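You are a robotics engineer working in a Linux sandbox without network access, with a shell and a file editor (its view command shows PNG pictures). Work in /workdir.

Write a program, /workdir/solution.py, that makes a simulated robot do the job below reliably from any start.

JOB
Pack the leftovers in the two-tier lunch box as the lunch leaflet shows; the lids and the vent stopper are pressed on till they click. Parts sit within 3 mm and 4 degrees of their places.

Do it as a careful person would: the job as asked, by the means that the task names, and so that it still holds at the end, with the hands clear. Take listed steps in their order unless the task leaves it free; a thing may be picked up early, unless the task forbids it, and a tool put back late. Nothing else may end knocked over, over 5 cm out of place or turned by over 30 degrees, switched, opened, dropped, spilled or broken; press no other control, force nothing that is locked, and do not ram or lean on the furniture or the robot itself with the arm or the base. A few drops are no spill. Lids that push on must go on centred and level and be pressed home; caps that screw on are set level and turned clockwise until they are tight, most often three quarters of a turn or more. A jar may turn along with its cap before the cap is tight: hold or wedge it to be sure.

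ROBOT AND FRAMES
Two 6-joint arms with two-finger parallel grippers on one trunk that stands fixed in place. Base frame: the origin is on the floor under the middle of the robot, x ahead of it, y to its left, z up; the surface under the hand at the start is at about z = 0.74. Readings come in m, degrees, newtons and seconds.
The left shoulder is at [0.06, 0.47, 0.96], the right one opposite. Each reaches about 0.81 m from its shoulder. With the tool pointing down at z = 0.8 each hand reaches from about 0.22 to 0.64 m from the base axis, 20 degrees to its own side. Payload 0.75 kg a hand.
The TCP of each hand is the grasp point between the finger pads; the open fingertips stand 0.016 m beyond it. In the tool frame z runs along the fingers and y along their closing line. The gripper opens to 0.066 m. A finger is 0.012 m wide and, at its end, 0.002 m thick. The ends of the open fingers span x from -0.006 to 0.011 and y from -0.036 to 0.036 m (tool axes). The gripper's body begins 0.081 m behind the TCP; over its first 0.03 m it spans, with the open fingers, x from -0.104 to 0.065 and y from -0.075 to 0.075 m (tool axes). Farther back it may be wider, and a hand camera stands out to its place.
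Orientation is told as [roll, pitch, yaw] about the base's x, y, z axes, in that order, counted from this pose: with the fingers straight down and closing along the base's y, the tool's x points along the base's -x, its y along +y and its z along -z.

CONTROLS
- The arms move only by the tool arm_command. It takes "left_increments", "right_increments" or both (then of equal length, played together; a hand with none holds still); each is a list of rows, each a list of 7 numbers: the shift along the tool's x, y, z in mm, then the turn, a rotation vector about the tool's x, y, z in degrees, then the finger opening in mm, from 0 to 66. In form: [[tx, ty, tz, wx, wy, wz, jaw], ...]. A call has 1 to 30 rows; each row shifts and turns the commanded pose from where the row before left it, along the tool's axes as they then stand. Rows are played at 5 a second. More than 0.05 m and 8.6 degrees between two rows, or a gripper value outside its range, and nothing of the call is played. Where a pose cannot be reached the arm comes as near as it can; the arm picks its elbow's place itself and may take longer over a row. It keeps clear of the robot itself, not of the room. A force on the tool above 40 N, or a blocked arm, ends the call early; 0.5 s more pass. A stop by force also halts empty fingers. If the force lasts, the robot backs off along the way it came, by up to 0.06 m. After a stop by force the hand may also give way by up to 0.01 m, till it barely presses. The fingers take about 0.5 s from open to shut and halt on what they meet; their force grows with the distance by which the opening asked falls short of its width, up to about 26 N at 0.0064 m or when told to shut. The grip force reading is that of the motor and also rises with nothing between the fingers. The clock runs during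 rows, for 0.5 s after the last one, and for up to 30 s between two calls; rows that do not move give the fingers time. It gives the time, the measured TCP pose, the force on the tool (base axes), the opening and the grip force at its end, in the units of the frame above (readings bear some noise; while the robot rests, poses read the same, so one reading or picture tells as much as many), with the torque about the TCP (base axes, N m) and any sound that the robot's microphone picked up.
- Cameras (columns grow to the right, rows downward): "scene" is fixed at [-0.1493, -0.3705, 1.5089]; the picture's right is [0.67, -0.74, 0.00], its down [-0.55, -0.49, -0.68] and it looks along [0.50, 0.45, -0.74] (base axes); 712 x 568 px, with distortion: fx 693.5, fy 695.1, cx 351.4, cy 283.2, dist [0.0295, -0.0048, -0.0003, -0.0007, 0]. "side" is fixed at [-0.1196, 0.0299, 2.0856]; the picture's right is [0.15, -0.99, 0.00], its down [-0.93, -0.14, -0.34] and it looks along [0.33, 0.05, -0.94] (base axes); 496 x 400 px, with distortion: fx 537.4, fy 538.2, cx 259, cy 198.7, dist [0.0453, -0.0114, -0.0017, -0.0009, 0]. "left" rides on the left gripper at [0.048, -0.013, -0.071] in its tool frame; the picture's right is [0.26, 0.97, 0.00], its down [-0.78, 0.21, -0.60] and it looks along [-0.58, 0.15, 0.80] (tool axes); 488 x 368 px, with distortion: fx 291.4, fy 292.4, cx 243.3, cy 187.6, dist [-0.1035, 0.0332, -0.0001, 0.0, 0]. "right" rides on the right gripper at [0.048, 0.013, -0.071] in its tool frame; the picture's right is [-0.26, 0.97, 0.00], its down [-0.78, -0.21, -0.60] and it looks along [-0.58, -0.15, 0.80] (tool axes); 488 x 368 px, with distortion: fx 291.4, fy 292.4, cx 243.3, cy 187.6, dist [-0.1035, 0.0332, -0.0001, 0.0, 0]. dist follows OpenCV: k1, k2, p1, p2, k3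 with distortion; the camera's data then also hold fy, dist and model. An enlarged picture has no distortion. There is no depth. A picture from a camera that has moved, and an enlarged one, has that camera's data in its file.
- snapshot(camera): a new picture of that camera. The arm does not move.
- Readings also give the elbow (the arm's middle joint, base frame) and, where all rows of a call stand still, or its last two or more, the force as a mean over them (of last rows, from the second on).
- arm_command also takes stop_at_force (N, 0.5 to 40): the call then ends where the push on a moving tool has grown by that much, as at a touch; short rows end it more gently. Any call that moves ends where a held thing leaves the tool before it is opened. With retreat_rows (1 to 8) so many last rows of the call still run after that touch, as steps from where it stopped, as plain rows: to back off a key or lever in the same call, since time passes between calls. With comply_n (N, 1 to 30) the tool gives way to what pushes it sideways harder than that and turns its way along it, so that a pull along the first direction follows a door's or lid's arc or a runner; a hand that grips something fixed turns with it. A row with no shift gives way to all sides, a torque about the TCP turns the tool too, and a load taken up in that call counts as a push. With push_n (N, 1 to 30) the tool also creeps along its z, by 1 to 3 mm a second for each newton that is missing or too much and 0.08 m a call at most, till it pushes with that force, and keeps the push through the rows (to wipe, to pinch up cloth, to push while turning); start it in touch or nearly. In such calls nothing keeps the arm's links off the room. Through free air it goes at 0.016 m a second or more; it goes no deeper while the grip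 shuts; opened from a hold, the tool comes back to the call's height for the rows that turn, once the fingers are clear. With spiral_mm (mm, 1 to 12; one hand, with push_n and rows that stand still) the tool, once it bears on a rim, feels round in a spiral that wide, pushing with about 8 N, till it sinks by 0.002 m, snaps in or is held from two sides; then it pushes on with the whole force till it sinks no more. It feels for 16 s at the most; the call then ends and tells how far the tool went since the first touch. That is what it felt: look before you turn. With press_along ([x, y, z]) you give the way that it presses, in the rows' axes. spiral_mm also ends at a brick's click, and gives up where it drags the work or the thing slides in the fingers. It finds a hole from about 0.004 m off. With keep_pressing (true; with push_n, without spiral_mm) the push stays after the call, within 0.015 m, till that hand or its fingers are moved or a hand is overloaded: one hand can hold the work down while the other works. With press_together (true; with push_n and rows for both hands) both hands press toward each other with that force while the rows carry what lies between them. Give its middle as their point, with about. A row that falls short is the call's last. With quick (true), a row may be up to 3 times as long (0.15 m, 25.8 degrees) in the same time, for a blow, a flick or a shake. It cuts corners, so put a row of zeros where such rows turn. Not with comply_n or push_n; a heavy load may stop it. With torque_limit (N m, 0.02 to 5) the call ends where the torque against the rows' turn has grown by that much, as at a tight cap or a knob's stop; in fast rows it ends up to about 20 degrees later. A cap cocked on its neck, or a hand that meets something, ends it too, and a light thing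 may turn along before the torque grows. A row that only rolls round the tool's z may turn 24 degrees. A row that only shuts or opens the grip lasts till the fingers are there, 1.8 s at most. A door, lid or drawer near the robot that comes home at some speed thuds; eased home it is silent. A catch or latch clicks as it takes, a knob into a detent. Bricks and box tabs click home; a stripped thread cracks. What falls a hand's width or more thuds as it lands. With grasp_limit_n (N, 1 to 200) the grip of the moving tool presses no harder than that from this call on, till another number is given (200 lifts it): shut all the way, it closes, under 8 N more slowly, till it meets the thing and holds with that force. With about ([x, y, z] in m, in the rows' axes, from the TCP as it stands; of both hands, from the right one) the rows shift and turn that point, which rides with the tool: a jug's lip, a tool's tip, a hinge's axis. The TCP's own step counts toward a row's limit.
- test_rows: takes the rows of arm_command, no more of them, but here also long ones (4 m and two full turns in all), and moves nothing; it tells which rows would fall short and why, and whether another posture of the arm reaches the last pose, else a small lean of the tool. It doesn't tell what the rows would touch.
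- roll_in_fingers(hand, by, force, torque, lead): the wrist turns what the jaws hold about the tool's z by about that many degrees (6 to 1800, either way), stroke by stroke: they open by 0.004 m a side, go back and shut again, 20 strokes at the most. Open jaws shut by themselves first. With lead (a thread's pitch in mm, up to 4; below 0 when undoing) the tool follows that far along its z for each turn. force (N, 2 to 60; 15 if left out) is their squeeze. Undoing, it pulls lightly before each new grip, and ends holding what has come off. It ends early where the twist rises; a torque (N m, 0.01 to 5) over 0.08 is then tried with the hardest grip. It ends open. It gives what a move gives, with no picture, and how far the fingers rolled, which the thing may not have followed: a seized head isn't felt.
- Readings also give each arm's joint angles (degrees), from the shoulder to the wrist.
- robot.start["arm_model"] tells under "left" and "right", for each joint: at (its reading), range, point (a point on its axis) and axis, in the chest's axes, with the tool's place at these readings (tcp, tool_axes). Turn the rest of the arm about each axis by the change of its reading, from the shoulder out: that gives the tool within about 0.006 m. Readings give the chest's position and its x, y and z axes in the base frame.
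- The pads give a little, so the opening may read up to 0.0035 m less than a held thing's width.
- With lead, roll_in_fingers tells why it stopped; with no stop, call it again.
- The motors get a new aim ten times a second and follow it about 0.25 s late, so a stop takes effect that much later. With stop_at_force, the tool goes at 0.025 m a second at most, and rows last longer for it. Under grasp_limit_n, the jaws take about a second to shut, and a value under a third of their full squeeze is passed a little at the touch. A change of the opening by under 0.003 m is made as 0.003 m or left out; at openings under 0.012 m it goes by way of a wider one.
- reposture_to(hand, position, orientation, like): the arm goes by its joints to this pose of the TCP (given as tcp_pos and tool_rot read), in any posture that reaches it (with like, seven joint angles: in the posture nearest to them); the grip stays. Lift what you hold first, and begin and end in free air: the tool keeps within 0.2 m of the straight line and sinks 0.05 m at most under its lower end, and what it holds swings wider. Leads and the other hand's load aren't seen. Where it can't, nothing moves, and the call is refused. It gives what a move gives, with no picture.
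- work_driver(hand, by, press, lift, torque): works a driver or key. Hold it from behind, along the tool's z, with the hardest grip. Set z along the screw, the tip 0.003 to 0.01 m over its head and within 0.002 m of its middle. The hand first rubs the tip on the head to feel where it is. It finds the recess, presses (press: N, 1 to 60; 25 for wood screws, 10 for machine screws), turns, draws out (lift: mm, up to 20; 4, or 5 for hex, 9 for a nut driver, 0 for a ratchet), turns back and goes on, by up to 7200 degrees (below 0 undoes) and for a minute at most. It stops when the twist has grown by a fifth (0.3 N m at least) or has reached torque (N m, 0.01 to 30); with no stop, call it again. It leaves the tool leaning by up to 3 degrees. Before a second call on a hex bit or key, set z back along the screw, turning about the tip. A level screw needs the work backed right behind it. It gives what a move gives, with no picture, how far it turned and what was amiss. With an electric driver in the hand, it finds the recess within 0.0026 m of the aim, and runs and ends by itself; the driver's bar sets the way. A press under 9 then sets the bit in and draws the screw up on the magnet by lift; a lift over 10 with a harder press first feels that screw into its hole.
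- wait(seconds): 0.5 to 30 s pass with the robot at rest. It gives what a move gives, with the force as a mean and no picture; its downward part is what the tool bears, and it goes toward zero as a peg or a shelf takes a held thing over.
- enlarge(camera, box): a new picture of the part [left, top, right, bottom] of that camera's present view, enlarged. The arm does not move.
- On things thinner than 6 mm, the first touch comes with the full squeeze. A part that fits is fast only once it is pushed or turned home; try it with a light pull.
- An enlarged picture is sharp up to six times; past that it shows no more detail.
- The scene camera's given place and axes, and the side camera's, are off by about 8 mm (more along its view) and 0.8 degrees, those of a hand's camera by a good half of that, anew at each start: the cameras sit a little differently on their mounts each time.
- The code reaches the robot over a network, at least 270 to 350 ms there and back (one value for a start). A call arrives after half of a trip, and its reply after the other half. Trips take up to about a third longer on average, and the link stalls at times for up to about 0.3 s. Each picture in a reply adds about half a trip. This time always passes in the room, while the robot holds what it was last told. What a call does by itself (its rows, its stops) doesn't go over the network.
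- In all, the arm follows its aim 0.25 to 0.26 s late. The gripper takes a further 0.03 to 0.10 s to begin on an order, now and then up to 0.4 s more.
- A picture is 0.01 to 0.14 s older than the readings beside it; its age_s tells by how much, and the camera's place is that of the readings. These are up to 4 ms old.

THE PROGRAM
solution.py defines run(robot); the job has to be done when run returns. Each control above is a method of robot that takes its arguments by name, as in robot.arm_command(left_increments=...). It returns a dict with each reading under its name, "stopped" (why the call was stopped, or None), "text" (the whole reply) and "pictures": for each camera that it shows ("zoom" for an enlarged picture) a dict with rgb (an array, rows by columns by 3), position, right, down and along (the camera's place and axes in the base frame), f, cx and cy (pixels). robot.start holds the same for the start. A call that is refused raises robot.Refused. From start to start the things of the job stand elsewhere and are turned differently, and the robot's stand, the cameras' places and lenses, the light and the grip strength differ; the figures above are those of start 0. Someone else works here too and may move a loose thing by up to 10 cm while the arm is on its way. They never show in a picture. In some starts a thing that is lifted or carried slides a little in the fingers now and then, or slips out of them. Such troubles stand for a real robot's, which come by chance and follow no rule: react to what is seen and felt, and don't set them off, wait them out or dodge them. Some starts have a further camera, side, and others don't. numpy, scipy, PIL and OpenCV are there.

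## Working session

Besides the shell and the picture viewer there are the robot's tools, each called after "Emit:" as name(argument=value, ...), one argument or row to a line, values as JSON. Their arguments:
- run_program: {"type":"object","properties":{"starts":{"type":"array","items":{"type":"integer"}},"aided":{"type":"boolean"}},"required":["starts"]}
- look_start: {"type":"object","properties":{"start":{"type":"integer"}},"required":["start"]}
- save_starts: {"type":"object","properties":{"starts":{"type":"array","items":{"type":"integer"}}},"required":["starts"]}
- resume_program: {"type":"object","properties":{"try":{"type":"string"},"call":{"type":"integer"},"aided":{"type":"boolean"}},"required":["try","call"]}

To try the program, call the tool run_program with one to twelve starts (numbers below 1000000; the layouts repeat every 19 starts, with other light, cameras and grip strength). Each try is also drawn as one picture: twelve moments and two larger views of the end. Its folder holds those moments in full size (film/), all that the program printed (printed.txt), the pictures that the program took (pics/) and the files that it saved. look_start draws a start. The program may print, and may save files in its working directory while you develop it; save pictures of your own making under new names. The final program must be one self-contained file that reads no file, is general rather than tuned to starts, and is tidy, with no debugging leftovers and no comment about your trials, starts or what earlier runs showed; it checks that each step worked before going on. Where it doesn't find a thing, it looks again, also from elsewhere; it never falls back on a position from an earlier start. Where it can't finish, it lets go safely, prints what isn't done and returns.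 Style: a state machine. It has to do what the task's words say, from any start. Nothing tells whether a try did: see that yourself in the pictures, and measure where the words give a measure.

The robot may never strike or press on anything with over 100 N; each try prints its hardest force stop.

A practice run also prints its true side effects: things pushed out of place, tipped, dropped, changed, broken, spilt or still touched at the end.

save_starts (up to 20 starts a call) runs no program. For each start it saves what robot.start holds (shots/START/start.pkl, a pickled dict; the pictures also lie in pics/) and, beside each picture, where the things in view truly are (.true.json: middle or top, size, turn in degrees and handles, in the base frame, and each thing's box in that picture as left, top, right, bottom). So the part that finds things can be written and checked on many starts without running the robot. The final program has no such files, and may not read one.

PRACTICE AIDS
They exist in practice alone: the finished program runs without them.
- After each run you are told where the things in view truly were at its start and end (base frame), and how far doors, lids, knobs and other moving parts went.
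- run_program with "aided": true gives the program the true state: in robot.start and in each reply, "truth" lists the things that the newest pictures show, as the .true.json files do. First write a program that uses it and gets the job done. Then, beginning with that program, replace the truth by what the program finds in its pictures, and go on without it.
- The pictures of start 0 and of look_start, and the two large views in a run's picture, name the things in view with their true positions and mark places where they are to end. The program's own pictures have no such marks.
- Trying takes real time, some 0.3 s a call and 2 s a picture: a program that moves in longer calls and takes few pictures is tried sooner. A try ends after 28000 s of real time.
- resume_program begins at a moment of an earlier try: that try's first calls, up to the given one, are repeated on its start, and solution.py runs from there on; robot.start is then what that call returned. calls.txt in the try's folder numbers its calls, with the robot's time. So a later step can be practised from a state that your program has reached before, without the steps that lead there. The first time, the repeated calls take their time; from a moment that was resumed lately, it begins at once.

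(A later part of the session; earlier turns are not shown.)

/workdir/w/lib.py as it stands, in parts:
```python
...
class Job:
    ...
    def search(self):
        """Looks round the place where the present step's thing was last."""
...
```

```bash
cd /workdir && cat src/40_vision.py
```

```text
# ---------------------------------------------------------------- seeing

# For each colour, the ranges of hue (degrees), saturation and brightness: score 0, 1, 1, 0 at the four marks.
ANY = (-999, -998, 998, 999)
COLOURS = {
    "teal": ((140, 160, 200, 215), (0.12, 0.35, 2, 3), (0.03, 0.08, 2, 3)),
    "cream": ((34, 39, 90, 120), (0.03, 0.08, 0.28, 0.42), (0.25, 0.4, 2, 3)),
    "orange": ((5, 14, 28, 35), (0.48, 0.62, 2, 3), (0.1, 0.2, 2, 3)),
    "roast": ((5, 18, 39, 44), (0.3, 0.66, 2, 3), (0.05, 0.12, 2, 3)),
    "green": ((45, 58, 120, 150), (0.05, 0.2, 2, 3), (0.02, 0.06, 0.55, 0.8)),
    "rice": ((28, 36, 65, 90), (0.035, 0.1, 0.28, 0.42), (0.12, 0.25, 2, 3)),
    "sauce": ((38, 43, 65, 80), (0.2, 0.42, 2, 3), (0.25, 0.45, 2, 3)),
    "yellow": ((36, 43, 62, 75), (0.45, 0.62, 2, 3), (0.18, 0.32, 2, 3)),
    "pink": ((-55, -40, -8, 2), (0.25, 0.45, 2, 3), (0.15, 0.3, 2, 3)),
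    "purple": ((-70, -45, 0, 14), (0.12, 0.28, 2, 3), (0.02, 0.06, 0.5, 0.7)),
    "plain": (ANY, (-2, -1, 0.15, 0.36), (0.12, 0.25, 2, 3)),
    "black": (ANY, ANY, (-2, -1, 0.15, 0.45)),
    "amber": ((5, 14, 42, 55), (0.15, 0.6, 2, 3), (0.1, 0.2, 2, 3)),
    "brown": ((-20, 0, 80, 150), ANY, (0.02, 0.05, 2, 3)),
    "pale": ((20, 35, 120, 165), (-2, -1, 0.4, 0.6), (0.05, 0.12, 2, 3)),
    "maroon": ((-55, -40, 2, 18), (0.15, 0.35, 2, 3), (0.02, 0.06, 2, 3)),
}
# With only the box behind it, a thing is still told by a wider range when it glares or lies in deep shade. The cream
# tier is then followed by the bright line of its rim.
IN_THE_BOX = {"orange": "amber", "roast": "brown", "rice": "pale", "pink": "maroon", "cream": "rim"}
GAMMA = 2.2
# Further ranges for colours that glare or lie in the hand's shade.
OTHER_LIGHT = {
    "sauce": ((28, 33, 60, 70), (0.45, 0.55, 2, 3), (0.08, 0.15, 0.55, 0.65)),
    "purple": ((-70, -45, 25, 35), (0.22, 0.3, 0.62, 0.72), (0.02, 0.05, 0.3, 0.42)),
    "cream": (ANY, (-2, -1, 0.1, 0.2), (0.86, 0.94, 2, 3)),
    "orange": ((5, 14, 50, 58), (0.5, 0.65, 2, 3), (0.93, 0.97, 2, 3)),
    "amber": ((5, 14, 65, 75), (0.16, 0.3, 2, 3), (0.93, 0.97, 2, 3)),
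}


def sample(image, pixels, outside=0.0):
    pixels = np.asarray(pixels, np.float32)
    return cv2.remap(image, pixels[..., 0], pixels[..., 1], cv2.INTER_LINEAR, borderValue=outside)


def white_balance(pictures):
    """Gains that make the commonest near-grey of the pictures neutral."""
    pixels = np.vstack([picture["rgb"][::2, ::2].reshape(-1, 3) for picture in pictures]).astype(float)
    pixels = np.log(pixels[(pixels.max(1) < 245) & (pixels.min(1) > 60)])
    edges = np.arange(-0.18, 0.181, 0.006)
    counts = np.histogram2d(pixels[:, 0] - pixels[:, 1], pixels[:, 2] - pixels[:, 1], (edges, edges))[0]
    red, blue = np.unravel_index(ndimage.gaussian_filter(counts, 2).argmax(), counts.shape)
    return np.exp(-np.array([edges[red] + 0.003, 0.0, edges[blue] + 0.003])).astype(np.float32)


class View:
    """A picture of a hand camera, with the arm's readings at the time."""

    def __init__(self, arm, picture, things=()):
        self.arm, self.gap, self.things = arm, arm.gap, things
        self.rgb = cv2.GaussianBlur(picture["rgb"].astype(np.float32) / 255, (0, 0), 0.7)
        self.light = cv2.GaussianBlur((picture["rgb"].astype(np.float32) / 255) ** GAMMA, (0, 0), 0.7)
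        self.focus, self.middle = picture["f"], np.array([picture["cx"], picture["cy"]])
        self.q = arm.solve(camera_pose(picture) @ inverse(arm.mount), arm.q)
        self.load = arm.gravity(self.q)
        self.jitter = np.zeros(6)
        self.scores, self.known = {}, (None, None)
        self.hidden = np.zeros(self.rgb.shape[:2], np.float32)

    def hide_fingers(self):
        mount = inverse(self.arm.mount @ small_pose(self.arm.error[10:]))
        for sign in (1, -1):
            for lengths in ((0, 54), (52, 62, 68)):
                self.cover(self.pixels(apply(mount, finger(self.gap, sign, lengths))), 2)

    def cover(self, pixels, margin):
        hull = cv2.convexHull(np.clip(pixels, -9000, 9000).round().astype(np.int32))
        cv2.fillConvexPoly(self.hidden, hull, 1.0)
        cv2.polylines(self.hidden, [hull], True, 1.0, 2 * margin)

    def blocked(self, points, own):
        """Which points of the thing own lie behind other things."""
        behind = np.zeros(len(points), bool)
        for thing in self.things:
            if thing is own:
                continue
            ends = apply(inverse(thing.pose), np.vstack([points, self.camera[:3, 3]]))
            low, high, heights = ends.min(0), ends.max(0), ends @ DIRECTIONS.T
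            rise = heights[-1] - heights[:-1] + 1e-12
            for least, most, offsets in thing.kind.solids:
                if np.all(least < high) and np.all(most > low):
                    crossing = (offsets - heights[:-1]) / rise
                    enters, leaves = np.where(rise < 0, crossing, -9).max(1), np.where(rise > 0, crossing, 1).min(1)
                    behind |= (enters > 0.02) & (enters < leaves)
        return behind

    @property
    def camera(self):
        key = self.arm.error.tobytes() + self.jitter.tobytes()
        if key != self.known[0]:
            self.known = key, displaced(self.arm.true_camera(self.q, self.load, self.arm.error), self.jitter)
        return self.known[1]

    def pixels(self, local):
        return self.middle + self.focus * local[..., :2] / np.maximum(local[..., 2:], 1e-3)

    def project(self, points):
        return self.pixels(apply(inverse(self.camera), points))

    def gradient(self, points, normals):
        """By how many pixels a point moves along a normal in the picture, per metre along each base axis."""
        local = apply(inverse(self.camera), points)
        slant = (local[:, :2] * normals).sum(1) / local[:, 2]
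        return (np.c_[normals, -slant] * (self.focus / local[:, 2:])) @ self.camera[:3, :3].T

    @cached_property
    def hsv(self):
        # A channel that is nearly clipped says little about the cast, and bright colours come out paler.
        gains = 1 + (self.arm.balance - 1) * np.clip((1 - self.rgb) / 0.15, 0, 1)
        hue, saturation, value = cv2.split(cv2.cvtColor(self.rgb * gains, cv2.COLOR_RGB2HSV))
        return (hue + 90) % 360 - 90, saturation / (1.55 - 0.8 * value), value

    def score(self, colour):
        if colour not in self.scores:
            scores = [np.prod([np.interp(channel, marks, (0, 1, 1, 0)) for channel, marks in zip(self.hsv, ranges)], 0)
                      for ranges in (COLOURS[colour], OTHER_LIGHT.get(colour)) if ranges]
            self.scores[colour] = np.max(scores, 0).astype(np.float32)
        return self.scores[colour]


def outline(view, thing, spacing=4.0):
    """Model points along the outline of a thing in a view, with their pixels and outward normals."""
    kind, where = thing.kind, thing.pose
    hulls, found = [], [np.empty((0, 8))]
    for points in [RIM] if thing.colour == "rim" else kind.parts:
        local = apply(inverse(view.camera) @ where, points)
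        if local[:, 2].min() < 0.015:
            continue
        pixels = view.pixels(local)
        hull = cv2.convexHull(pixels.astype(np.float32), returnPoints=False).ravel()
        following = np.roll(hull, -1)
        sides = pixels[following] - pixels[hull]
        lengths = np.linalg.norm(sides, axis=1) + 1e-9
        normals = sides[:, ::-1] * (1, -1) / lengths[:, None]
        ends = np.cumsum(lengths)
        count = int(np.clip(ends[-1] / spacing, 24, 300))
        marks = (np.arange(count) + 0.5) * ends[-1] / count
        side = np.searchsorted(ends, marks)
        share = (1 - (ends[side] - marks) / lengths[side])[:, None]
        model = points[hull[side]] * (1 - share) + points[following[side]] * share
        found.append(np.c_[model, view.project(apply(where, model)), normals[side], np.full(count, len(hulls))])
        hulls.append((normals, (normals * pixels[hull]).sum(1)))
    found = np.vstack(found)
    for index, (normals, offsets) in enumerate(hulls):
        found = found[(found[:, 7] == index) | ((found[:, 3:5] @ normals.T - offsets).max(1) > 1.5)]
    found = found[found[:, 2] > kind.crest]
    if kind.glossy:
        slant = ((view.middle - found[:, 3:5]) * found[:, 5:7]).sum(1) / view.focus
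        facing = np.c_[found[:, 5:7], slant] @ view.camera[2, :3]
        found = found[(facing > -0.02) | (facing < -0.35)]
    return found[:, :3], found[:, 3:5], found[:, 5:7]


PLAIN_SHARE, BAND_CONTRAST = 0.25, 0.03


def steepness(light, edges, colour):
    """How fast lines of colour samples change across their edges; mere shading of the inner colour counts little."""
    change = np.gradient(light, axis=1)
    if colour == "cream":  # the lit rim is brighter than both the wall and what lies beyond
        return np.maximum(-change[..., 2], 0)
    rows = np.arange(len(light))[:, None]
    inner, outer = (light[rows, np.clip(edges[:, None] + span, 0, light.shape[1] - 1)].mean(1)
                    for span in (np.arange(-6, -1), np.arange(3, 8)))
    other = outer - inner * ((outer * inner).sum(1) / ((inner ** 2).sum(1) + 1e-9))[:, None]
    other /= np.linalg.norm(other, axis=1)[:, None] + 1e-9
    return np.maximum((change * other[:, None]).sum(2), 0) + PLAIN_SHARE * np.linalg.norm(change, axis=2)


def find_edges(view, colour, lines, steps, hidden, reach):
    """Along each line of pixels: how clearly a colour ends, and at which of the steps."""
    width = int(max(4, reach))
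    sums = np.cumsum(sample(view.score(colour), lines), 1)
    drop = (2 * sums[:, width:-width] - sums[:, :-2 * width] - sums[:, 2 * width:]) / width
    drop[hidden[:, width:-width]] = 0
    best = width + (drop * np.exp(-0.5 * (steps[width:-width] / reach) ** 2)).argmax(1)
    # The colours tell which edge it is; the steepest change of the picture tells just where it lies.
    slope = steepness(sample(view.light, lines), best, colour)
    return drop[np.arange(len(lines)), best - width], peaks(slope, steps, steps[best] + 0.25)


def find_bands(view, pixels, normals, steps, hidden, reach, breadth):
    """Likewise for a band of some breadth that is brighter than both its sides."""
    def rise(side):
        ends = [steps + side * np.maximum(breadth[:, None] / 2, 1.0) + ahead for ahead in (-0.75, 0.75)]
        before, after = (sample(view.rgb, pixels[:, None] + end[..., None] * normals[:, None]) for end in ends)
        return np.maximum(side * (before - after) / (before + after + 0.1), 0)

    band = np.sqrt((rise(-1) * rise(1)).max(2)) / BAND_CONTRAST
    band[hidden] = 0
    best = (np.sqrt(band) * np.exp(-0.5 * (steps / reach) ** 2)).argmax(1)
    return band[np.arange(len(band)), best], peaks(band, steps, steps[best])


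def peaks(curves, steps, guesses):
    weights = curves.astype(float) ** 4 * np.exp(-0.5 * (steps - guesses[:, None]) ** 2) + 1e-30
    return (weights * steps).sum(1) / weights.sum(1)


class Sighting:
    """The edges of one thing in one view, sought within reach pixels of where it is expected."""

    def __init__(self, view, thing, reach):
        self.view, self.thing, self.swell = view, thing, 0.0
        points, pixels, normals = outline(view, thing)
        span = 2 * reach + max(4, reach)
        steps = np.arange(-span, span + 1) / 2
        lines = pixels[:, None] + steps[:, None] * normals[:, None]
        self.seen, self.visible = 0.0, 0
        self.points, self.normals, self.offsets = points[:0], normals[:0], np.empty(0)
        hidden = ndimage.maximum_filter1d(sample(view.hidden, lines, 1.0) > 0.1, 7, 1) if len(points) else np.True_
        if hidden.all():
            return
        world = apply(thing.pose, points)
        if thing.colour == "rim":
            breadth = WALL * MM * np.linalg.norm(view.gradient(world, normals)[:, :2], axis=1)
            strength, shift = find_bands(view, pixels, normals, steps, hidden, reach, breadth)
        else:
            strength, shift = find_edges(view, thing.colour, lines, steps, hidden, reach)
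        visible = ~hidden[:, span] & ~view.blocked(world, thing)
        good = visible & (strength > 0.25)
        self.seen, self.visible = visible.mean(), visible.sum()
        self.points, self.normals = points[good], normals[good]
        self.offsets = (pixels[good] * normals[good]).sum(1) + shift[good]

    def misses(self):
        """Distance of each edge from the outline in pixels, the edge's place, and its pixels per metre there."""
        world = apply(self.thing.pose, self.points)
        miss = (self.view.project(world) * self.normals).sum(1) - self.offsets + self.swell
        return miss, world, self.view.gradient(world, self.normals)

    def noise(self, gradient, blur=1.0):
        return np.hypot(0.5 * blur, self.thing.kind.roughness * np.linalg.norm(gradient, axis=1).mean())

    def agreeing(self):
        """How many of the visible places on the outline have their edge close by."""
        if not len(self.points):
            return 0
        miss, _, gradient = self.misses()
        noise, miss = self.noise(gradient), miss - self.swell
        return int((np.abs(miss - np.clip(np.median(miss), -1.5 * noise, 1.5 * noise)) < 2.5 * noise).sum())


def displaced(a, twist):
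    """Pose a, shifted and turned about its own origin along the base axes."""
    return pose(a[:3, 3] + twist[:3], turn(twist[3:]) @ a[:3, :3])


class Belief:
    """By how much some things that move as one may be off their poses, along and about the axes of a frame."""

    def __init__(self, things, spread, frame=None):
        self.expected = {thing: thing.pose for thing in things}
        self.spread, self.offset = spread, np.zeros(6)
        self.frame = pose(things[0].middle) if frame is None else frame

    def move(self, step):
        self.offset = self.offset + step
        for thing, expected in self.expected.items():
            thing.pose = self.frame @ small_pose(self.offset) @ inverse(self.frame) @ expected


JITTER = np.r_[[0.3 * MM] * 3, [0.06 * DEG] * 3]


def adjust(sightings, beliefs, arms=(), blur=1.0, rounds=3):
    """Moves the things that have a belief, and the calibration of the arms, till the outlines lie on the edges."""
    sightings = [s for s in sightings if len(s.points) > 3]
    views = [view for view in dict.fromkeys(s.view for s in sightings) if view.arm in arms]
    views = views if len(views) > 1 else []
    owners = {thing: belief for belief in beliefs for thing in belief.expected}
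    columns, size = {}, 0
    for group, width in ((beliefs, 6), (arms, 16), (views, 6), (sightings, 1)):
        for member in group:
            columns[member] = np.arange(size, size + width)
            size += width
    for _ in range(rounds):
        spread, offset = np.ones(size), np.zeros(size)
        for belief in beliefs:
            spread[columns[belief]], offset[columns[belief]] = belief.spread, belief.offset
        for arm in arms:
            spread[columns[arm]], offset[columns[arm]] = arm.spread, arm.error - arm.expected
        for view in views:
            spread[columns[view]], offset[columns[view]] = JITTER, view.jitter
        levers = {view: view.arm.camera_levers(view.q, view.load) for view in {s.view for s in sightings}}
        normal, pull = np.zeros((size, size)), np.zeros(size)
        for s in sightings:
            miss, world, gradient = s.misses()
            noise = s.noise(gradient, blur)
            spread[columns[s]], offset[columns[s]] = noise, s.swell
            parts = {s: np.ones((len(miss), 1))}
            if s.thing in owners:
                belief = owners[s.thing]
                pivot, axes = apply(belief.frame, belief.offset[:3]), belief.frame[:3, :3]
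                parts[belief] = np.c_[gradient @ axes, np.cross(world - pivot, gradient) @ axes]
            moved = -np.c_[gradient, np.cross(world - s.view.camera[:3, 3], gradient)]
            if s.view in views:
                parts[s.view] = moved
            if s.view.arm in arms:
                parts[s.view.arm] = moved @ levers[s.view]
            jacobian, index = np.hstack(list(parts.values())), np.concatenate([columns[member] for member in parts])
            # Neighbouring edges err alike, so a long outline counts for less than its length.
            weight = min(1.0, 3 / np.sqrt(len(miss))) / (noise ** 2 + 0.5 * miss ** 2)
            normal[np.ix_(index, index)] += jacobian.T @ (jacobian * weight[:, None])
            pull[index] += jacobian.T @ (weight * miss)
        spread = np.maximum(spread, 1e-9)
        step = -spread * np.linalg.solve(normal * np.outer(spread, spread) + np.eye(size),
                                         pull * spread + offset / spread)
        for belief in beliefs:
            belief.move(step[columns[belief]])
        for arm in arms:
            arm.error = arm.error + step[columns[arm]]
        for view in views:
            view.jitter += step[columns[view]]
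        for s in sightings:
            s.swell += step[columns[s]][0]


def leeway(shift, height=0.0, yaw=0.0, tilt=0.0):
    """Spread of a pose from mm and degrees."""
    return np.r_[shift * MM, shift * MM, height * MM, tilt * DEG, tilt * DEG, yaw * DEG]


def agreement(sightings):
    """Share of the visible outline that lies on edges, and how many whole outlines are visible."""
    return (sum(s.agreeing() for s in sightings) / max(1, sum(s.visible for s in sightings)),
            sum(s.seen for s in sightings))


def fit(thing, views, spread, reaches=(12, 6, 3, 3), frame=None):
    """Draws a thing onto its edges and returns the agreement."""
    beliefs = [Belief([thing], spread, frame)]
    for reach in reaches:
        sightings = [Sighting(view, thing, reach) for view in views]
        adjust(sightings, beliefs, blur=max(1.0, reach / 3), rounds=2)
    return agreement(sightings)


def patches(views, kind, rest, middle, radius, covers=(), cover_score=0.0):
    """Places near middle where the views show a patch of a kind's colour and shape, the clearest first.

    Where the things in covers stand, the colour is taken to match by cover_score.
    """
    points = apply(rest, kind.points)
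    size = np.ptp(points[:, :2], axis=0)
    cell = float(np.clip(np.sqrt(size.prod()) / 16, 2 * MM, 10 * MM))
    half = int(norm(size) / 2 / cell) + 5
    ticks = np.arange(-int(radius / cell) - half, int(radius / cell) + half + 1) * cell
    wide = np.linalg.norm(points[:, :2], axis=1)
    level = points[wide > 0.97 * wide.max(), 2]
    grid = np.stack(np.meshgrid(middle[0] + ticks, middle[1] + ticks, middle[2] + (level.mean() + level.max()) / 2),
                    -1)[:, :, 0]
    colour, weight = np.zeros((2, *grid.shape[:2]), np.float32)
    for view in views:
        ray = view.camera[:3, 3] - grid
        steep = np.clip(3 * (ray[..., 2] / np.linalg.norm(ray, axis=2) - 0.45), 0, 1).astype(np.float32)
        pixels = view.project(grid)
        clear = steep * (1 - sample(view.hidden, pixels, 1.0))
        colour += clear * sample(view.score(kind.colour), pixels)
        weight += clear
    known = (weight > 0.05).astype(np.float32)
    colour = known * colour / np.maximum(weight, 0.05)
    for thing in covers:
        corners = (thing.points[:, :2] - grid[0, 0, :2]) / cell
        cv2.fillConvexPoly(colour, cv2.convexHull(corners.round().astype(np.int32)), cover_score)
    yaws = np.arange(0, kind.period, max(4 * DEG, 3 * cell / size.max())) if kind.period else np.zeros(1)
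    responses = []
    for yaw in yaws:
        inner = np.zeros((2 * half + 1,) * 2, np.uint8)
        corners = (points @ turn(UP * yaw).T)[:, :2] / cell + half
        cv2.fillConvexPoly(inner, cv2.convexHull(corners.round().astype(np.int32)), 1)
        ring = cv2.dilate(inner, cv2.getStructuringElement(cv2.MORPH_ELLIPSE, (9, 9))) - inner
        means = []
        for mask in (inner, ring):
            kernel = (mask / mask.sum()).astype(np.float32)
            share = cv2.filter2D(known, -1, kernel)
            means.append((cv2.filter2D(colour, -1, kernel) / np.maximum(share, 0.01), share))
        responses.append((means[0][0] - means[1][0]) * np.clip(2 * np.minimum(means[0][1], means[1][1]) - 0.2, 0, 1))
    response = np.max(responses, 0)
    peak = (response == ndimage.maximum_filter(response, int(max(size.min(), 25 * MM) / cell) | 1)) & (response > 0.15)
    peak &= np.linalg.norm(grid[..., :2] - middle[:2], axis=2) <= radius
    order = sorted(zip(*np.nonzero(peak)), key=lambda at: -response[at])
    return [flat_pose(*grid[at][:2], middle[2], yaws[np.argmax([r[at] for r in responses])]) @ rest for at in order]
```

```bash
cd /workdir && cat w/sim.py w/t64.py w/series.py w/ed1.py | head -230; cat src/10_geometry.py | head -100
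```

```text
from boot import *
import time, lib, traceback
PTS=np.array([(x,y,-82) for x in (-9,12) for y in (-42,42)])*MM
def selfd(T):
    W=apply(T,PTS)/MM; dx,dz=W[:,0]-196,W[:,2]-866
    return np.where((dx>0)&(dz>0),np.hypot(dx,dz),np.maximum(dx,dz)).min()-5
class Fake:
    class Refused(Exception): pass
    def __init__(s,st): s.start=st; s.state=dict(st); s.cmd={}; s.n=0; s.rows=0; s.low=9; s.tests=0
    def test_rows(s,**k):
        s.tests+=1
        for arm in s.job.arms:
            rows=k.get(arm.side+'_increments')
            if rows:
                T=arm.command
                for r in rows: T=T@pose(np.array(r[:3])*MM,turn(np.array(r[3:6])*DEG))
                return {'text':'%d (row'%len(rows) if selfd(T)<0 else 'ok'}
    def reply(s,arm,cmd,jaw):
        q=arm.solve(cmd,arm.q)
        if q is None: q=arm.q; print('   unreachable',arm.side,cmd[:3,3],s.job.name)
        q=q-(arm.aim_for(q)-q); t=arm.chain(q)[0]; d=arm.side
        s.state.update({d+'_tcp_pos':t[:3,3].tolist(),d+'_tool_rot':angles_of(t[:3,:3]).tolist(),d+'_joint angles':np.insert(q/DEG,2,0).tolist(),d+'_finger_gap':max(jaw,arm.load.kind.hold.width if arm.load else 0),'stopped':None})
        return dict(s.state)
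    def arm_command(s,**k):
        s.n+=1
        for arm in s.job.arms:
            rows=k.get(arm.side+'_increments')
            if rows:
                s.rows+=len(rows); assert len(rows)<=30
                for r in rows: assert norm(r[:3])<=50 and norm(r[3:6])<=8.6, r
                return s.reply(arm,arm.command,rows[-1][6]*MM)
def follow(arm,path,still=0,**k):
    job=arm.robot.job; T=np.array([arm.true_tool(q) for q in path])
    if job.name in('carry','preview','approach','check','press','search','finish') and len(path)>6:
        r=job.planner.room(T[1:],arm.gap,load=arm.load_points).min()
        if r<.005: print('   close %.1f'%(r*1e3),job.name,job.step.kind.name if job.todo else '',arm.side)
    prev=[arm.q,*path][-2]; d=selfd(arm.chain(arm.aim_for(path[-1],np.sign(path[-1]-prev)))[0])
    if d<1: print('   self %.1f'%d,job.name,job.step.kind.name if job.todo else '',arm.side)
    arm.q=path[-1]; arm.command=arm.chain(arm.aim_for(arm.q))[0]; arm.read=arm.chain(arm.q)[0]; arm.robot.n+=1; arm.robot.rows+=len(path)+3
Arm.follow=follow
def fingers(arm,opening,rows=2,**k): arm.jaw=opening; arm.gap=max(opening,arm.load.kind.hold.width if arm.load else 0); arm.robot.n+=1; arm.robot.rows+=rows
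Arm.fingers=fingers
def push(arm,q,forces): arm.clicked=True; arm.robot.n+=3
Arm.push=push
Arm.regain=lambda arm,rise: None
def look(e,part=None): e.robot.n+=1; e.robot.looks+=1; e.views.append(None)
Eyes.look=look; Eyes.misses=lambda e,t: False
def locate(sc,kind,views,middle,radius,depth): return [(1.0,sc.lost)]
Scene.locate=locate
_way=Planner.way
def way(pl,arm,target):
    try: return _way(pl,arm,target)
    except OutOfReach:
        pickle.dump(([(t.kind.name,t.pose,t.packed) for t in pl.scene.things],arm.side,arm.q,arm.error,target,arm.load and (arm.load.kind.name,arm.held)),open('w/way_%s.pkl'%run[5:],'wb'))
        print('   way',arm.side,np.round(arm.tool[:3,3]*1e3),np.round(angles_of(arm.tool[:3,:3])),'->',np.round(target[:3,3]*1e3),np.round(angles_of(target[:3,:3])))
        raise
Planner.way=way
import os,pickle
if os.environ.get('KINDS'): STEPS[:]=[s for s in STEPS if s.kind.name[:3] in os.environ['KINDS']]
for run in sys.argv[1:]:
    st,arms,V,sc=load_scene(run); f=Fake(st); f.looks=0; job=f.job=Job(f); job.scene.things[:]=sc.things; job.scene.missing=[]
    for a in job.arms:
        a.error=a.surveyed=arms[a.side].error; a.q=a.joints_for(parking(a),a.q)
    state=job.choose; t0=time.time(); out=[]
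    while state:
        job.name=state.__name__; job.scene.lost=th=job.thing
        try: nxt=state()
        except OutOfReach as e:
            print('   OutOfReach',job.name,job.step.kind.name,[x.name for x in traceback.extract_tb(e.__traceback__)][1:]); nxt=job.setback(job.recover)
        if job.name=='plan':
            l=job.leg
            if l: out.append('%s%.0f/%.0f°%s'%(l.arm.side[0],l.cost,tilt_of(job.destination()@l.grip)/DEG,'' if l.last else '>'))
            else: out.append('NONE')
        if job.name=='tick_off': out.append(th.kind.name[:3]+' ')
        state=nxt
    print(run[5:],'%.0fs'%(time.time()-t0),'calls',f.n,'looks',f.looks,'tests',f.tests,'rows',f.rows,''.join(out),flush=True)
import resource; print('maxrss MB',resource.getrusage(resource.RUSAGE_SELF).ru_maxrss//1024)
from boot import *
import lib
st,arms,V,sc=load_scene('runs/013_start2')
for a in arms.values(): a.q=a.joints_for(parking(a),a.q)
pl=Planner(sc,list(arms.values()))
d=[t for t in sc.all_of(DIVIDER) if tilt_of(t.pose)>1][0]; print(d.pose)
G=np.array(DIVIDER.hold.grips); tools=d.pose@np.array(DIVIDER.twins)[None]@G[:,None]
gap=.015
pts,rad=hand_points(gap)
for g in range(len(G)):
  for t in range(tools.shape[1]):
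    T=tools[g,t]; lean=np.arccos(-T[2,2])/DEG
    if lean>56: continue
    out=[]
    for X in (T,backed(T,.05),raised(T,.025)):
        c=sc.clearance(apply(X,pts),[d],.021)-rad; i=c.argmin()
        who=min((o for o in sc.things if o is not d),key=lambda o:Scene.clearance(type('S',(),{'things':[o]})(),apply(X,pts[i:i+1]),(),.021)[0])
        out.append('%.1f %s %s'%(c[i]*1e3,np.round(pts[i]*1e3),who.kind.name))
    print(g,t,'lean %.0f'%lean,np.round(T[:3,3]*1e3),out,[np.round(pl.awkwardness(a,T[None],gap,[d]),1) for a in arms.values()])
arm=arms['left']
for g,t in ((5,0),(7,0),(8,1),(8,2)):
    T=tools[g,t]; wrist=T[:3,3]-arm.WRIST*T[:3,2]-arm.shoulder
    print(g,t,norm(wrist),wrap(np.arctan2(-T[0,1],T[1,1])-np.arctan2(wrist[1],wrist[0]))/DEG,pl.room(T[None],gap,[d]),angles_of(T[:3,:3]),arm.shoulder)
"""Offline replay of look series saved by dev/j.py."""
from data import *
KINDS={k.name:k for k in [*INVENTORY,DECK,SEALED_POT]}
def thing_of(p):
    t=Thing(KINDS[p[0]],p[1].copy()); t.packed,_,t.inspected=p[2:5]; return t
class Run:
    def __init__(s,run):
        s.run=run; s.start,s.log=pickle.load(open(run+'/log.pkl','rb')); s.series=pickle.load(open(run+'/series.pkl','rb'))
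        s.files=[f for f in sorted(glob.glob(run+'/pics/*.png'),key=lambda f:int(os.path.basename(f).split('_')[0])) if not os.path.basename(f).startswith('000')]
        r=R(); r.start=s.start; s.robot=r; s.arms={k:Arm(r,k) for k in('left','right')}
    def pic(s,i):
        f=s.files[i-1]; j=json.load(open(f[:-3]+'json')); j['rgb']=cv2.imread(f)[:,:,::-1].copy(); return j
    def setup(s,S):
        arm=s.arms[S['side']]
        for k,v in S['arm'].items(): setattr(arm,k,np.copy(v) if v.ndim else float(v))
        sc=Scene(); sc.things[:]=[thing_of(p) for p in S['things']]; sc.missing=[]
        arm.load,arm.held=(Thing(KINDS[S['load'][0]],np.eye(4)),S['load'][1].copy()) if S['load'] else (None,None)
        e=Eyes(s.robot,sc); T=sc.things
        s.box=T[S['box']] if S['box'] is not None else None; s.thing=arm.load or (T[S['thing']] if S['thing'] is not None else None)
        return arm,sc,e,{T[i]:d for i,d in S['doubts'].items()}
    def replay(s,S,error=None,doubts=None):
        arm,sc,e,d=s.setup(S); e.begin(arm,doubts(s,d) if doubts else d,S['error'] if error is None else error)
        for l in S['looks']:
            arm.q,arm.gap=l['q'],l['gap']; e.picture=lambda a,part=None: s.pic(l['pic']); e.look(); yield e,l
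def true_pose(truth,t,near=None):
    kind=POT if t.kind is SEALED_POT else t.kind
    c=[u for u in truth or [] if KN.get(u['name']) is kind]
    if not c: return None
    u=min(c,key=lambda u:norm(np.array(u['centre'])-t.middle))
    if norm(np.array(u['centre'])-t.middle)>.03: return None
    yaw=u['yaw']*DEG+(np.pi/2 if kind is DIVIDER else 0)
    yaw=yaw_of(t.pose)+wrap(yaw-yaw_of(t.pose),np.pi) if kind.period else yaw_of(t.pose)
    return flat_pose(*u['centre'][:2],u['centre'][2]-kind.size[2]/2,yaw)
import re
def sub(f,a,b,n=1):
    p='/workdir/src/'+f; s=open(p).read(); assert s.count(a)>=1,(f,a); assert n==0 or s.count(a)==n,(f,a,s.count(a)); open(p,'w').write(s.replace(a,b))
"""Packs the two-tier lunch box in the order of the lunch leaflet."""
from contextlib import contextmanager, suppress
from functools import cached_property, lru_cache
from itertools import product

import cv2
import numpy as np
from scipy import ndimage
from scipy.spatial.transform import Rotation

MM = 0.001
DEG = np.pi / 180
TABLE_Z = 0.74
UP = np.array([0.0, 0.0, 1.0])
TOOL_DOWN = np.diag([-1.0, 1.0, -1.0])


# ---------------------------------------------------------------- geometry

def turn(rotvec):
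    return cv2.Rodrigues(np.asarray(rotvec, float))[0]


def rotvec_of(rotation):
    return Rotation.from_matrix(rotation).as_rotvec()


def pose(position=(0, 0, 0), rotation=None):
    out = np.eye(4)
    out[:3, 3] = position
    if rotation is not None:
        out[:3, :3] = rotation
    return out


def flat_pose(x, y, z, yaw=0.0):
    return pose((x, y, z), turn(UP * yaw))


def small_pose(twist):
    return pose(twist[:3], turn(twist[3:6]))


def inverse(a):
    return pose(-a[:3, :3].T @ a[:3, 3], a[:3, :3].T)


def apply(a, points):
    return np.asarray(points) @ a[:3, :3].T + a[:3, 3]


def shifted(a, offset):
    return pose(a[:3, 3] + offset, a[:3, :3])


def raised(a, height):
    return shifted(a, UP * height)


def blend(a, b, share):
    spin = rotvec_of(b[:3, :3] @ a[:3, :3].T)
    return pose(a[:3, 3] + share * (b[:3, 3] - a[:3, 3]), turn(spin * share) @ a[:3, :3])


def difference(a, b):
    """Shift and turn, in base axes, that lead from pose a to pose b."""
    return np.r_[b[:3, 3] - a[:3, 3], rotvec_of(b[:3, :3] @ a[:3, :3].T)]


def yaw_of(a):
    return np.arctan2(a[1, 0], a[0, 0])


def tilt_of(a):
    return np.arccos(min(1.0, abs(a[2, 2])))


def wrap(angle, period=2 * np.pi):
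    return (angle + period / 2) % period - period / 2


def nearest_rotation(matrix):
    u, _, vt = np.linalg.svd(matrix)
    return u @ vt


def norm(vector):
    return float(np.linalg.norm(vector))


def tool_rotation(yaw=0.0, pitch=0.0, roll=0.0):
    """Fingers down, leaned by roll and pitch, then turned about the vertical."""
    return Rotation.from_euler("xyz", [roll, pitch, yaw]).as_matrix() @ TOOL_DOWN


def angles_of(rotation):
    return Rotation.from_matrix(rotation @ TOOL_DOWN).as_euler("xyz", degrees=True)
```

```bash
cd /workdir && grep -v "look\|settle" runs/025_start20/dev.txt | sed -n 1,110p | cut -c1-220
```

```text
> survey divider call 0 t=0
  missing []
> claim_box divider call 36 t=240
> plan divider call 36 t=240
  leg left last cost 0.0 pick [-0.   -0.   -0.61] place [329.38  81.01 779.87] [-0.    0.   -0.26] open 17 cpu 0.1
> preview divider call 36 t=240
> approach divider call 40 t=268
> grasp divider call 44 t=276
  gap 1.9 (-0.5 0.0 -0.4|0.0 0.0 0.0)
> carry divider call 50 t=287
  load q1.00 seen0.34 (-0.5 -0.1 -0.6|0.2 0.1 0.8) gap 1.9
  load q1.00 seen0.34 (-0.7 0.0 0.4|0.4 0.1 0.9) gap 1.9
> set_down divider call 54 t=300
  lower 64 entry 57 (0.2 -1.0 2.8|-0.4 0.0 0.2) F [-0.9  1.5 -0.3]
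> release divider call 64 t=325
> check divider call 67 t=329
  others
> tick_off divider call 71 t=337
  RESULT divider [ 0.3 -0.6  3.9] yaw 0.2 TRUE [-1.  0.  4.] yaw 0 tilt 0 corr 0 setb 0
> plan chicken piece call 71 t=337
  leg left relay cost 12.8 pick [-17.   -10.   -96.15] place [477.05 121.53 765.33] [-17.   -10.     0.58] open 54 cpu 4.3
> approach chicken piece call 122 t=368
> grasp chicken piece call 126 t=378
  gap 38.1 (0.0 0.0 0.0|0.0 0.0 0.0)
> carry chicken piece call 135 t=399
  load q0.72 seen0.81 (-1.2 -0.4 0.3|-0.0 -0.0 0.2) gap 38.1
  load q0.23 seen0.82 (-0.9 -0.2 0.1|-0.0 -0.0 0.5) gap 38.1
> set_down chicken piece call 139 t=413
  lower 147 entry 1 (0.1 -0.1 0.6|-0.1 -0.1 0.0) F [ 1.  -0.5 -1.1]
> release chicken piece call 147 t=431
> plan chicken piece call 150 t=436
  leg left last cost 2.0 pick [ 14.   -10.     0.58] place [379.41 132.57 769.27] [ 14.   -10.   -89.42] open 54 cpu 0.1
> preview chicken piece call 150 t=436
> approach chicken piece call 154 t=445
  MISSES chicken piece 0.12 1.00 [478.09 119.25 750.84] [[0.475, 0.12, 0.751], [0.222, -0.206, 0.755]]
  SETBACK 1 approach chicken piece -> search call 158
> search chicken piece call 158 t=454
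> plan chicken piece call 164 t=471
  leg left last cost 2.0 pick [ 14.   -10.     1.66] place [379.96 132.47 769.26] [ 14.   -10.   -89.49] open 54 cpu 0.1
> preview chicken piece call 164 t=471
> approach chicken piece call 168 t=481
  MISSES chicken piece 0.09 1.00 [477.83 119.49 750.94] [[0.475, 0.12, 0.751], [0.222, -0.206, 0.755]]
  SETBACK 2 approach chicken piece -> search call 172
> search chicken piece call 172 t=489
> plan chicken piece call 178 t=509
  leg left last cost 2.5 pick [ 14.  -10.    1.9] place [379.69 132.76 769.25] [ 14.   -10.   -89.45] open 54 cpu 0.1
> preview chicken piece call 178 t=509
> approach chicken piece call 183 t=522
  MISSES chicken piece 0.13 1.00 [478.17 119.63 750.91] [[0.475, 0.12, 0.751], [0.222, -0.206, 0.755]]
  SETBACK 3 approach chicken piece -> search call 187
> search chicken piece call 187 t=530
> plan chicken piece call 193 t=547
  leg left last cost 2.8 pick [ 14.   -10.     2.62] place [379.82 132.89 769.24] [ 14.   -10.   -89.53] open 54 cpu 0.1
> preview chicken piece call 193 t=547
> approach chicken piece call 197 t=556
  MISSES chicken piece 0.14 1.00 [478.24 119.3  750.9 ] [[0.475, 0.12, 0.751], [0.222, -0.206, 0.755]]
  SETBACK 4 approach chicken piece -> search call 201
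> search chicken piece call 201 t=564
> plan chicken piece call 207 t=582
  leg left last cost 4.0 pick [ -17.     10.   -178.46] place [379.52 140.67 768.71] [-17.    10.    90.53] open 54 cpu 0.1
> preview chicken piece call 207 t=582
> approach chicken piece call 211 t=591
> grasp chicken piece call 216 t=604
  gap 37.8 (0.5 0.0 -0.3|0.0 0.0 0.0)
> carry chicken piece call 221 t=614
  load q0.72 seen0.79 (0.9 0.7 -1.4|-0.0 -0.0 -0.0) gap 37.8
  load q0.71 seen0.78 (1.0 1.1 -0.4|-0.0 -0.0 -0.5) gap 37.8
> set_down chicken piece call 226 t=634
  lower 234 entry 45 (0.6 -0.3 1.3|-0.2 -0.1 0.1) F [-0.9  1.1  1.2]
> release chicken piece call 234 t=655
> check chicken piece call 237 t=660
  OFF chicken piece [-52.4  31.8   4. ] yaw 0.9 TRUE [-52.4  32.9   4. ] yaw 1 tilt 0
  others
> plan chicken piece call 242 t=672
  leg left last cost 4.3 pick [ 24.   -10.   -88.57] place [375.52 132.8  772.09] [ 24.   -10.   -89.47] open 54 cpu 0.1
> approach chicken piece call 242 t=672
> grasp chicken piece call 246 t=682
  STOPPED stopped in row 4 (left hand): the held thing left the tool; the commanded pose is now the measured one
  EXC Interrupted  ['grasp', 'move', 'follow', 'play']
  SETBACK 5 grasp chicken piece -> recover call 253
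> recover chicken piece call 253 t=695
> dropped chicken piece call 255 t=699
  SETBACK 6 dropped chicken piece -> search call 258
> search chicken piece call 258 t=703
> plan chicken piece call 264 t=720
  SETBACK 7 plan chicken piece -> search call 264
> search chicken piece call 264 t=721
> plan chicken piece call 271 t=743
  SETBACK 8 plan chicken piece -> search call 271
> search chicken piece call 271 t=743
> plan chicken piece call 277 t=763
  SETBACK 9 plan chicken piece -> search call 277
> search chicken piece call 277 t=763
> plan chicken piece call 283 t=781
  SETBACK 10 plan chicken piece -> search call 283
> search chicken piece call 283 t=781
> plan chicken piece call 289 t=802
  SETBACK 11 plan chicken piece -> finish call 289
> finish chicken piece call 289 t=802
> report chicken piece call 292 t=811
```

```bash
cd /workdir && cat w/boot.py w/data.py | head -80; cat w/par.sh
```

```text
from data import *
def boot(run):
    st,arms,V=views_of(run); rough_calibration(V)
    _,log=pickle.load(open(run+'/log.pkl','rb')); tr={}
    for t in st['truth']+[t for l in log for t in (l[2].get('truth') or [])]: tr[t['name'],tuple(t['centre'])]=t
    T=truth_things(st['truth']); pri=[Belief([t],leeway(.3,0,.3)) for t in T]
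    for reach in (20,12,8,5,3,3):
        S=[Sighting(v,t,reach) for v in V for t in T if t.kind in (LOWER_TIER,PLUM,SPINACH,CUP) or reach<9 and t.kind in(POT,UPPER_TIER,DIVIDER)]; S=[s for s in S if s.seen>.3 and len(s.points)>.4*s.visible]
        adjust(S,pri,list(arms.values()),blur=reach/3)
    pickle.dump(({s:a.error for s,a in arms.items()},[v.jitter for v in V]),open(run+'/cal.pkl','wb'))
    print(run,len(T),len(S),[round(np.mean([norm(v.jitter[:3]) for v in V if v.arm is a])*1e3,2) for a in arms.values()])
def load(run):
    st,arms,V=views_of(run); cal,J=pickle.load(open(run+'/cal.pkl','rb'))
    for s in arms: arms[s].error=cal[s]
    for v,j in zip(V,J): v.jitter=j
    return st,arms,V,truth_things(st['truth'])
if __name__=='__main__':
    for r in sys.argv[1:]: boot(r)
KINDS={k.name:k for k in [*INVENTORY,DECK]}
def load_scene(run):
    st,arms,V=views_of(run); th,cal,J=pickle.load(open(run+'/scene.pkl','rb')); sc=Scene(); sc.things[:]=[Thing(KINDS[n],p) for n,p in th]
    for s in arms: arms[s].error=cal[s]
    for v,j in zip(V,J): v.jitter=j; v.things=sc.things
    return st,arms,V,sc
import sys,pickle,json,glob,os; sys.path.insert(0,'/workdir/w')
from lib import *
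from plot import *
np.set_printoptions(precision=2,suppress=True,linewidth=220)
class R:
    def test_rows(s,**k): return {"text":"ok"}
def pictures(run):
    """start, arms, list of (side, picture dict, reply, kwargs, call index)"""
    st,log=pickle.load(open(run+'/log.pkl','rb')); r=R(); r.start=st; arms={s:Arm(r,s) for s in('left','right')}
    files=[f for f in sorted(glob.glob(run+'/pics/*.png'),key=lambda f:int(os.path.basename(f).split('_')[0])) if not os.path.basename(f).startswith('000')]; out=[]; last=st; n=0
    for i,(name,k,rep,p) in enumerate(log):
        if 'left_tcp_pos' in rep: last=rep
        if p:
            f=files[n]; n+=1; j=json.load(open(f[:-3]+'json')); j['rgb']=cv2.imread(f)[:,:,::-1].copy(); j['file']=f; j['truth']=rep.get('truth'); out.append((k['camera'],j,last,k,i))
    return st,arms,out
KN={'lower lunch box tier':LOWER_TIER,'upper lunch box tier':UPPER_TIER,'divider':DIVIDER,'leftover chicken piece':CHICKEN,'leftover spinach clump':SPINACH,'rice ball':RICE,'sauce pot':POT,'fluted cup':CUP,'small plum':PLUM}
def truth_things(tr):
    return [Thing(KN[t['name']],flat_pose(*t['centre'][:2],t['foot_top_z'][0],t['yaw']*DEG+(np.pi/2 if t['name']=='divider' else 0))) for t in tr if t['name'] in KN and not t['tilt']]
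def views_of(run,full=True,mount=True):
    st,arms,P=pictures(run); V=[]
    for s,a in arms.items():
        pp=[p for p in P if p[0]==s and (not full or p[3].get('box')==[0,0,488,368])]
        if pp: a.balance=white_balance([p[1] for p in pp[:8]])
        if pp and mount: a.take(pp[5][2]); a.fs=calibrate_mount(a,[p[1] for p in pp[:6]])
        for _,j,rep,k,i in pp: a.take(rep); v=View(a,j); v.hide_fingers(); v.file=j['file']; v.truth=j['truth']; v.index=i; V.append(v)
    return st,arms,V
def draw(v,things,scale=1.0,sight=(),hid=True):
    im=(v.rgb[:,:,::-1]**.8*255).astype(np.uint8).copy()
    if hid: im[v.hidden>0]//=2; im[v.hidden>0,0]+=50
    im=cv2.resize(im,None,fx=scale,fy=scale,interpolation=cv2.INTER_CUBIC)
    for t in things:
        for p in outline(v,t)[1]:
            if abs(p).max()<2000: cv2.circle(im,tuple(int(round(x)) for x in ((p+.5)*scale-.5)*8),int(8*.9),(0,0,255),-1,cv2.LINE_AA,3)
    for s in sight:
        if s.view is v and len(s.points):
            px=v.project(apply(s.thing.pose,s.points)); e=px+s.normals*(s.offsets-(px*s.normals).sum(1))[:,None]
            for p in e: cv2.circle(im,tuple(int(round(x)) for x in ((p+.5)*scale-.5)*8),int(8*.7),(255,0,0),-1,cv2.LINE_AA,3)
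    return im
#!/bin/bash
# par.sh script args... : runs script on the args split over two processes
export OMP_NUM_THREADS=1 OPENBLAS_NUM_THREADS=1; s=$1; shift; A=("$@"); n=$(( (${#A[@]}+1)/2 ))
python3 $s ${A[@]:0:$n} > w/o1 2>&1 & python3 $s ${A[@]:$n} > w/o2 2>&1; wait; cat w/o1 w/o2
```

```bash
cd /workdir && cat > w/t67.py <<'E'
import re,glob,collections,sys
import numpy as np
from scipy.spatial.transform import Rotation as R
st=collections.defaultdict(list)
for f in sorted(glob.glob('runs/0[12]*/dev.txt')):
    L=open(f).read().split('\n'); leg=None
    for i,l in enumerate(L):
        if l.startswith('> plan'): kind=l[7:].split(' call')[0]; pi=i
        m=re.match(r'  leg (\w+) (\w+) cost (\S+) pick \[(.*?)\] place \[(.*?)\] \[(.*?)\] open (\d+)',l)
        if m: leg=(kind,[float(x) for x in m[4].split()],m[7],m[2]); short=L[i+1].startswith('> approach') and m[2]=='last'
        if l.startswith('> grasp') and leg and leg[0].startswith(sys.argv[1]):
            j=i+1; txt=''
            while j<len(L) and not L[j].startswith(('> release','> dropped','> search','> plan')): txt+=L[j]; j+=1
            bad=j<len(L) and not L[j].startswith('> release')
            g=re.search(r'gap (\S+)',txt)
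            a=leg[1]; 
            st[short,round(abs(a[0])),round(abs(a[1]))].append((bad,f[5:-8],g and g[1]))
for k in sorted(st): v=st[k]; print(k,len(v),'bad',[x[1:] for x in v if x[0]],'gaps',sorted(float(x[2]) for x in v if x[2])[::max(1,len(v)//6)])
E
python3 w/t67.py chi
```

```text
(False, 0, 0) 14 bad [] gaps [38.3, 38.3, 38.9, 38.9, 39.0, 39.0, 39.0]
(False, 7, 0) 8 bad [] gaps [38.5, 38.6, 38.8, 38.9, 39.0, 39.1, 39.1, 39.1]
(False, 7, 10) 5 bad [] gaps [38.4, 38.5, 38.8, 38.9, 39.1]
(False, 14, 0) 25 bad [] gaps [38.0, 38.1, 38.2, 38.4, 38.7, 38.8, 39.0]
(False, 14, 10) 10 bad [('025_start21', '38.9'), ('025_start22', None)] gaps [38.0, 38.2, 38.3, 38.4, 38.4, 38.9, 38.9, 38.9, 38.9]
(False, 14, 20) 6 bad [('023_start15', '29.8')] gaps [29.8, 38.7, 38.9, 38.9, 38.9, 39.1]
(False, 17, 0) 26 bad [('025_start22', '2.2')] gaps [2.2, 37.7, 37.8, 38.0, 38.0, 38.1, 38.5]
(False, 17, 10) 18 bad [('025_start22', None), ('025_start23', '37.7')] gaps [37.5, 37.7, 37.8, 38.0, 38.1, 38.1]
(False, 17, 20) 2 bad [] gaps [38.4, 39.0]
(False, 24, 0) 3 bad [('025_start23', None), ('025_start28', None)] gaps [37.4]
(False, 24, 10) 3 bad [('025_start28', None), ('025_start28', None)] gaps [37.4]
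(True, 17, 0) 33 bad [] gaps [37.5, 37.7, 37.8, 37.9, 38.0, 38.1, 38.2]
(True, 17, 10) 3 bad [] gaps [37.8, 38.1, 38.8]
(True, 24, 0) 2 bad [('025_start21', None), ('025_start21', None)] gaps []
(True, 24, 10) 1 bad [('025_start20', None)] gaps []
```

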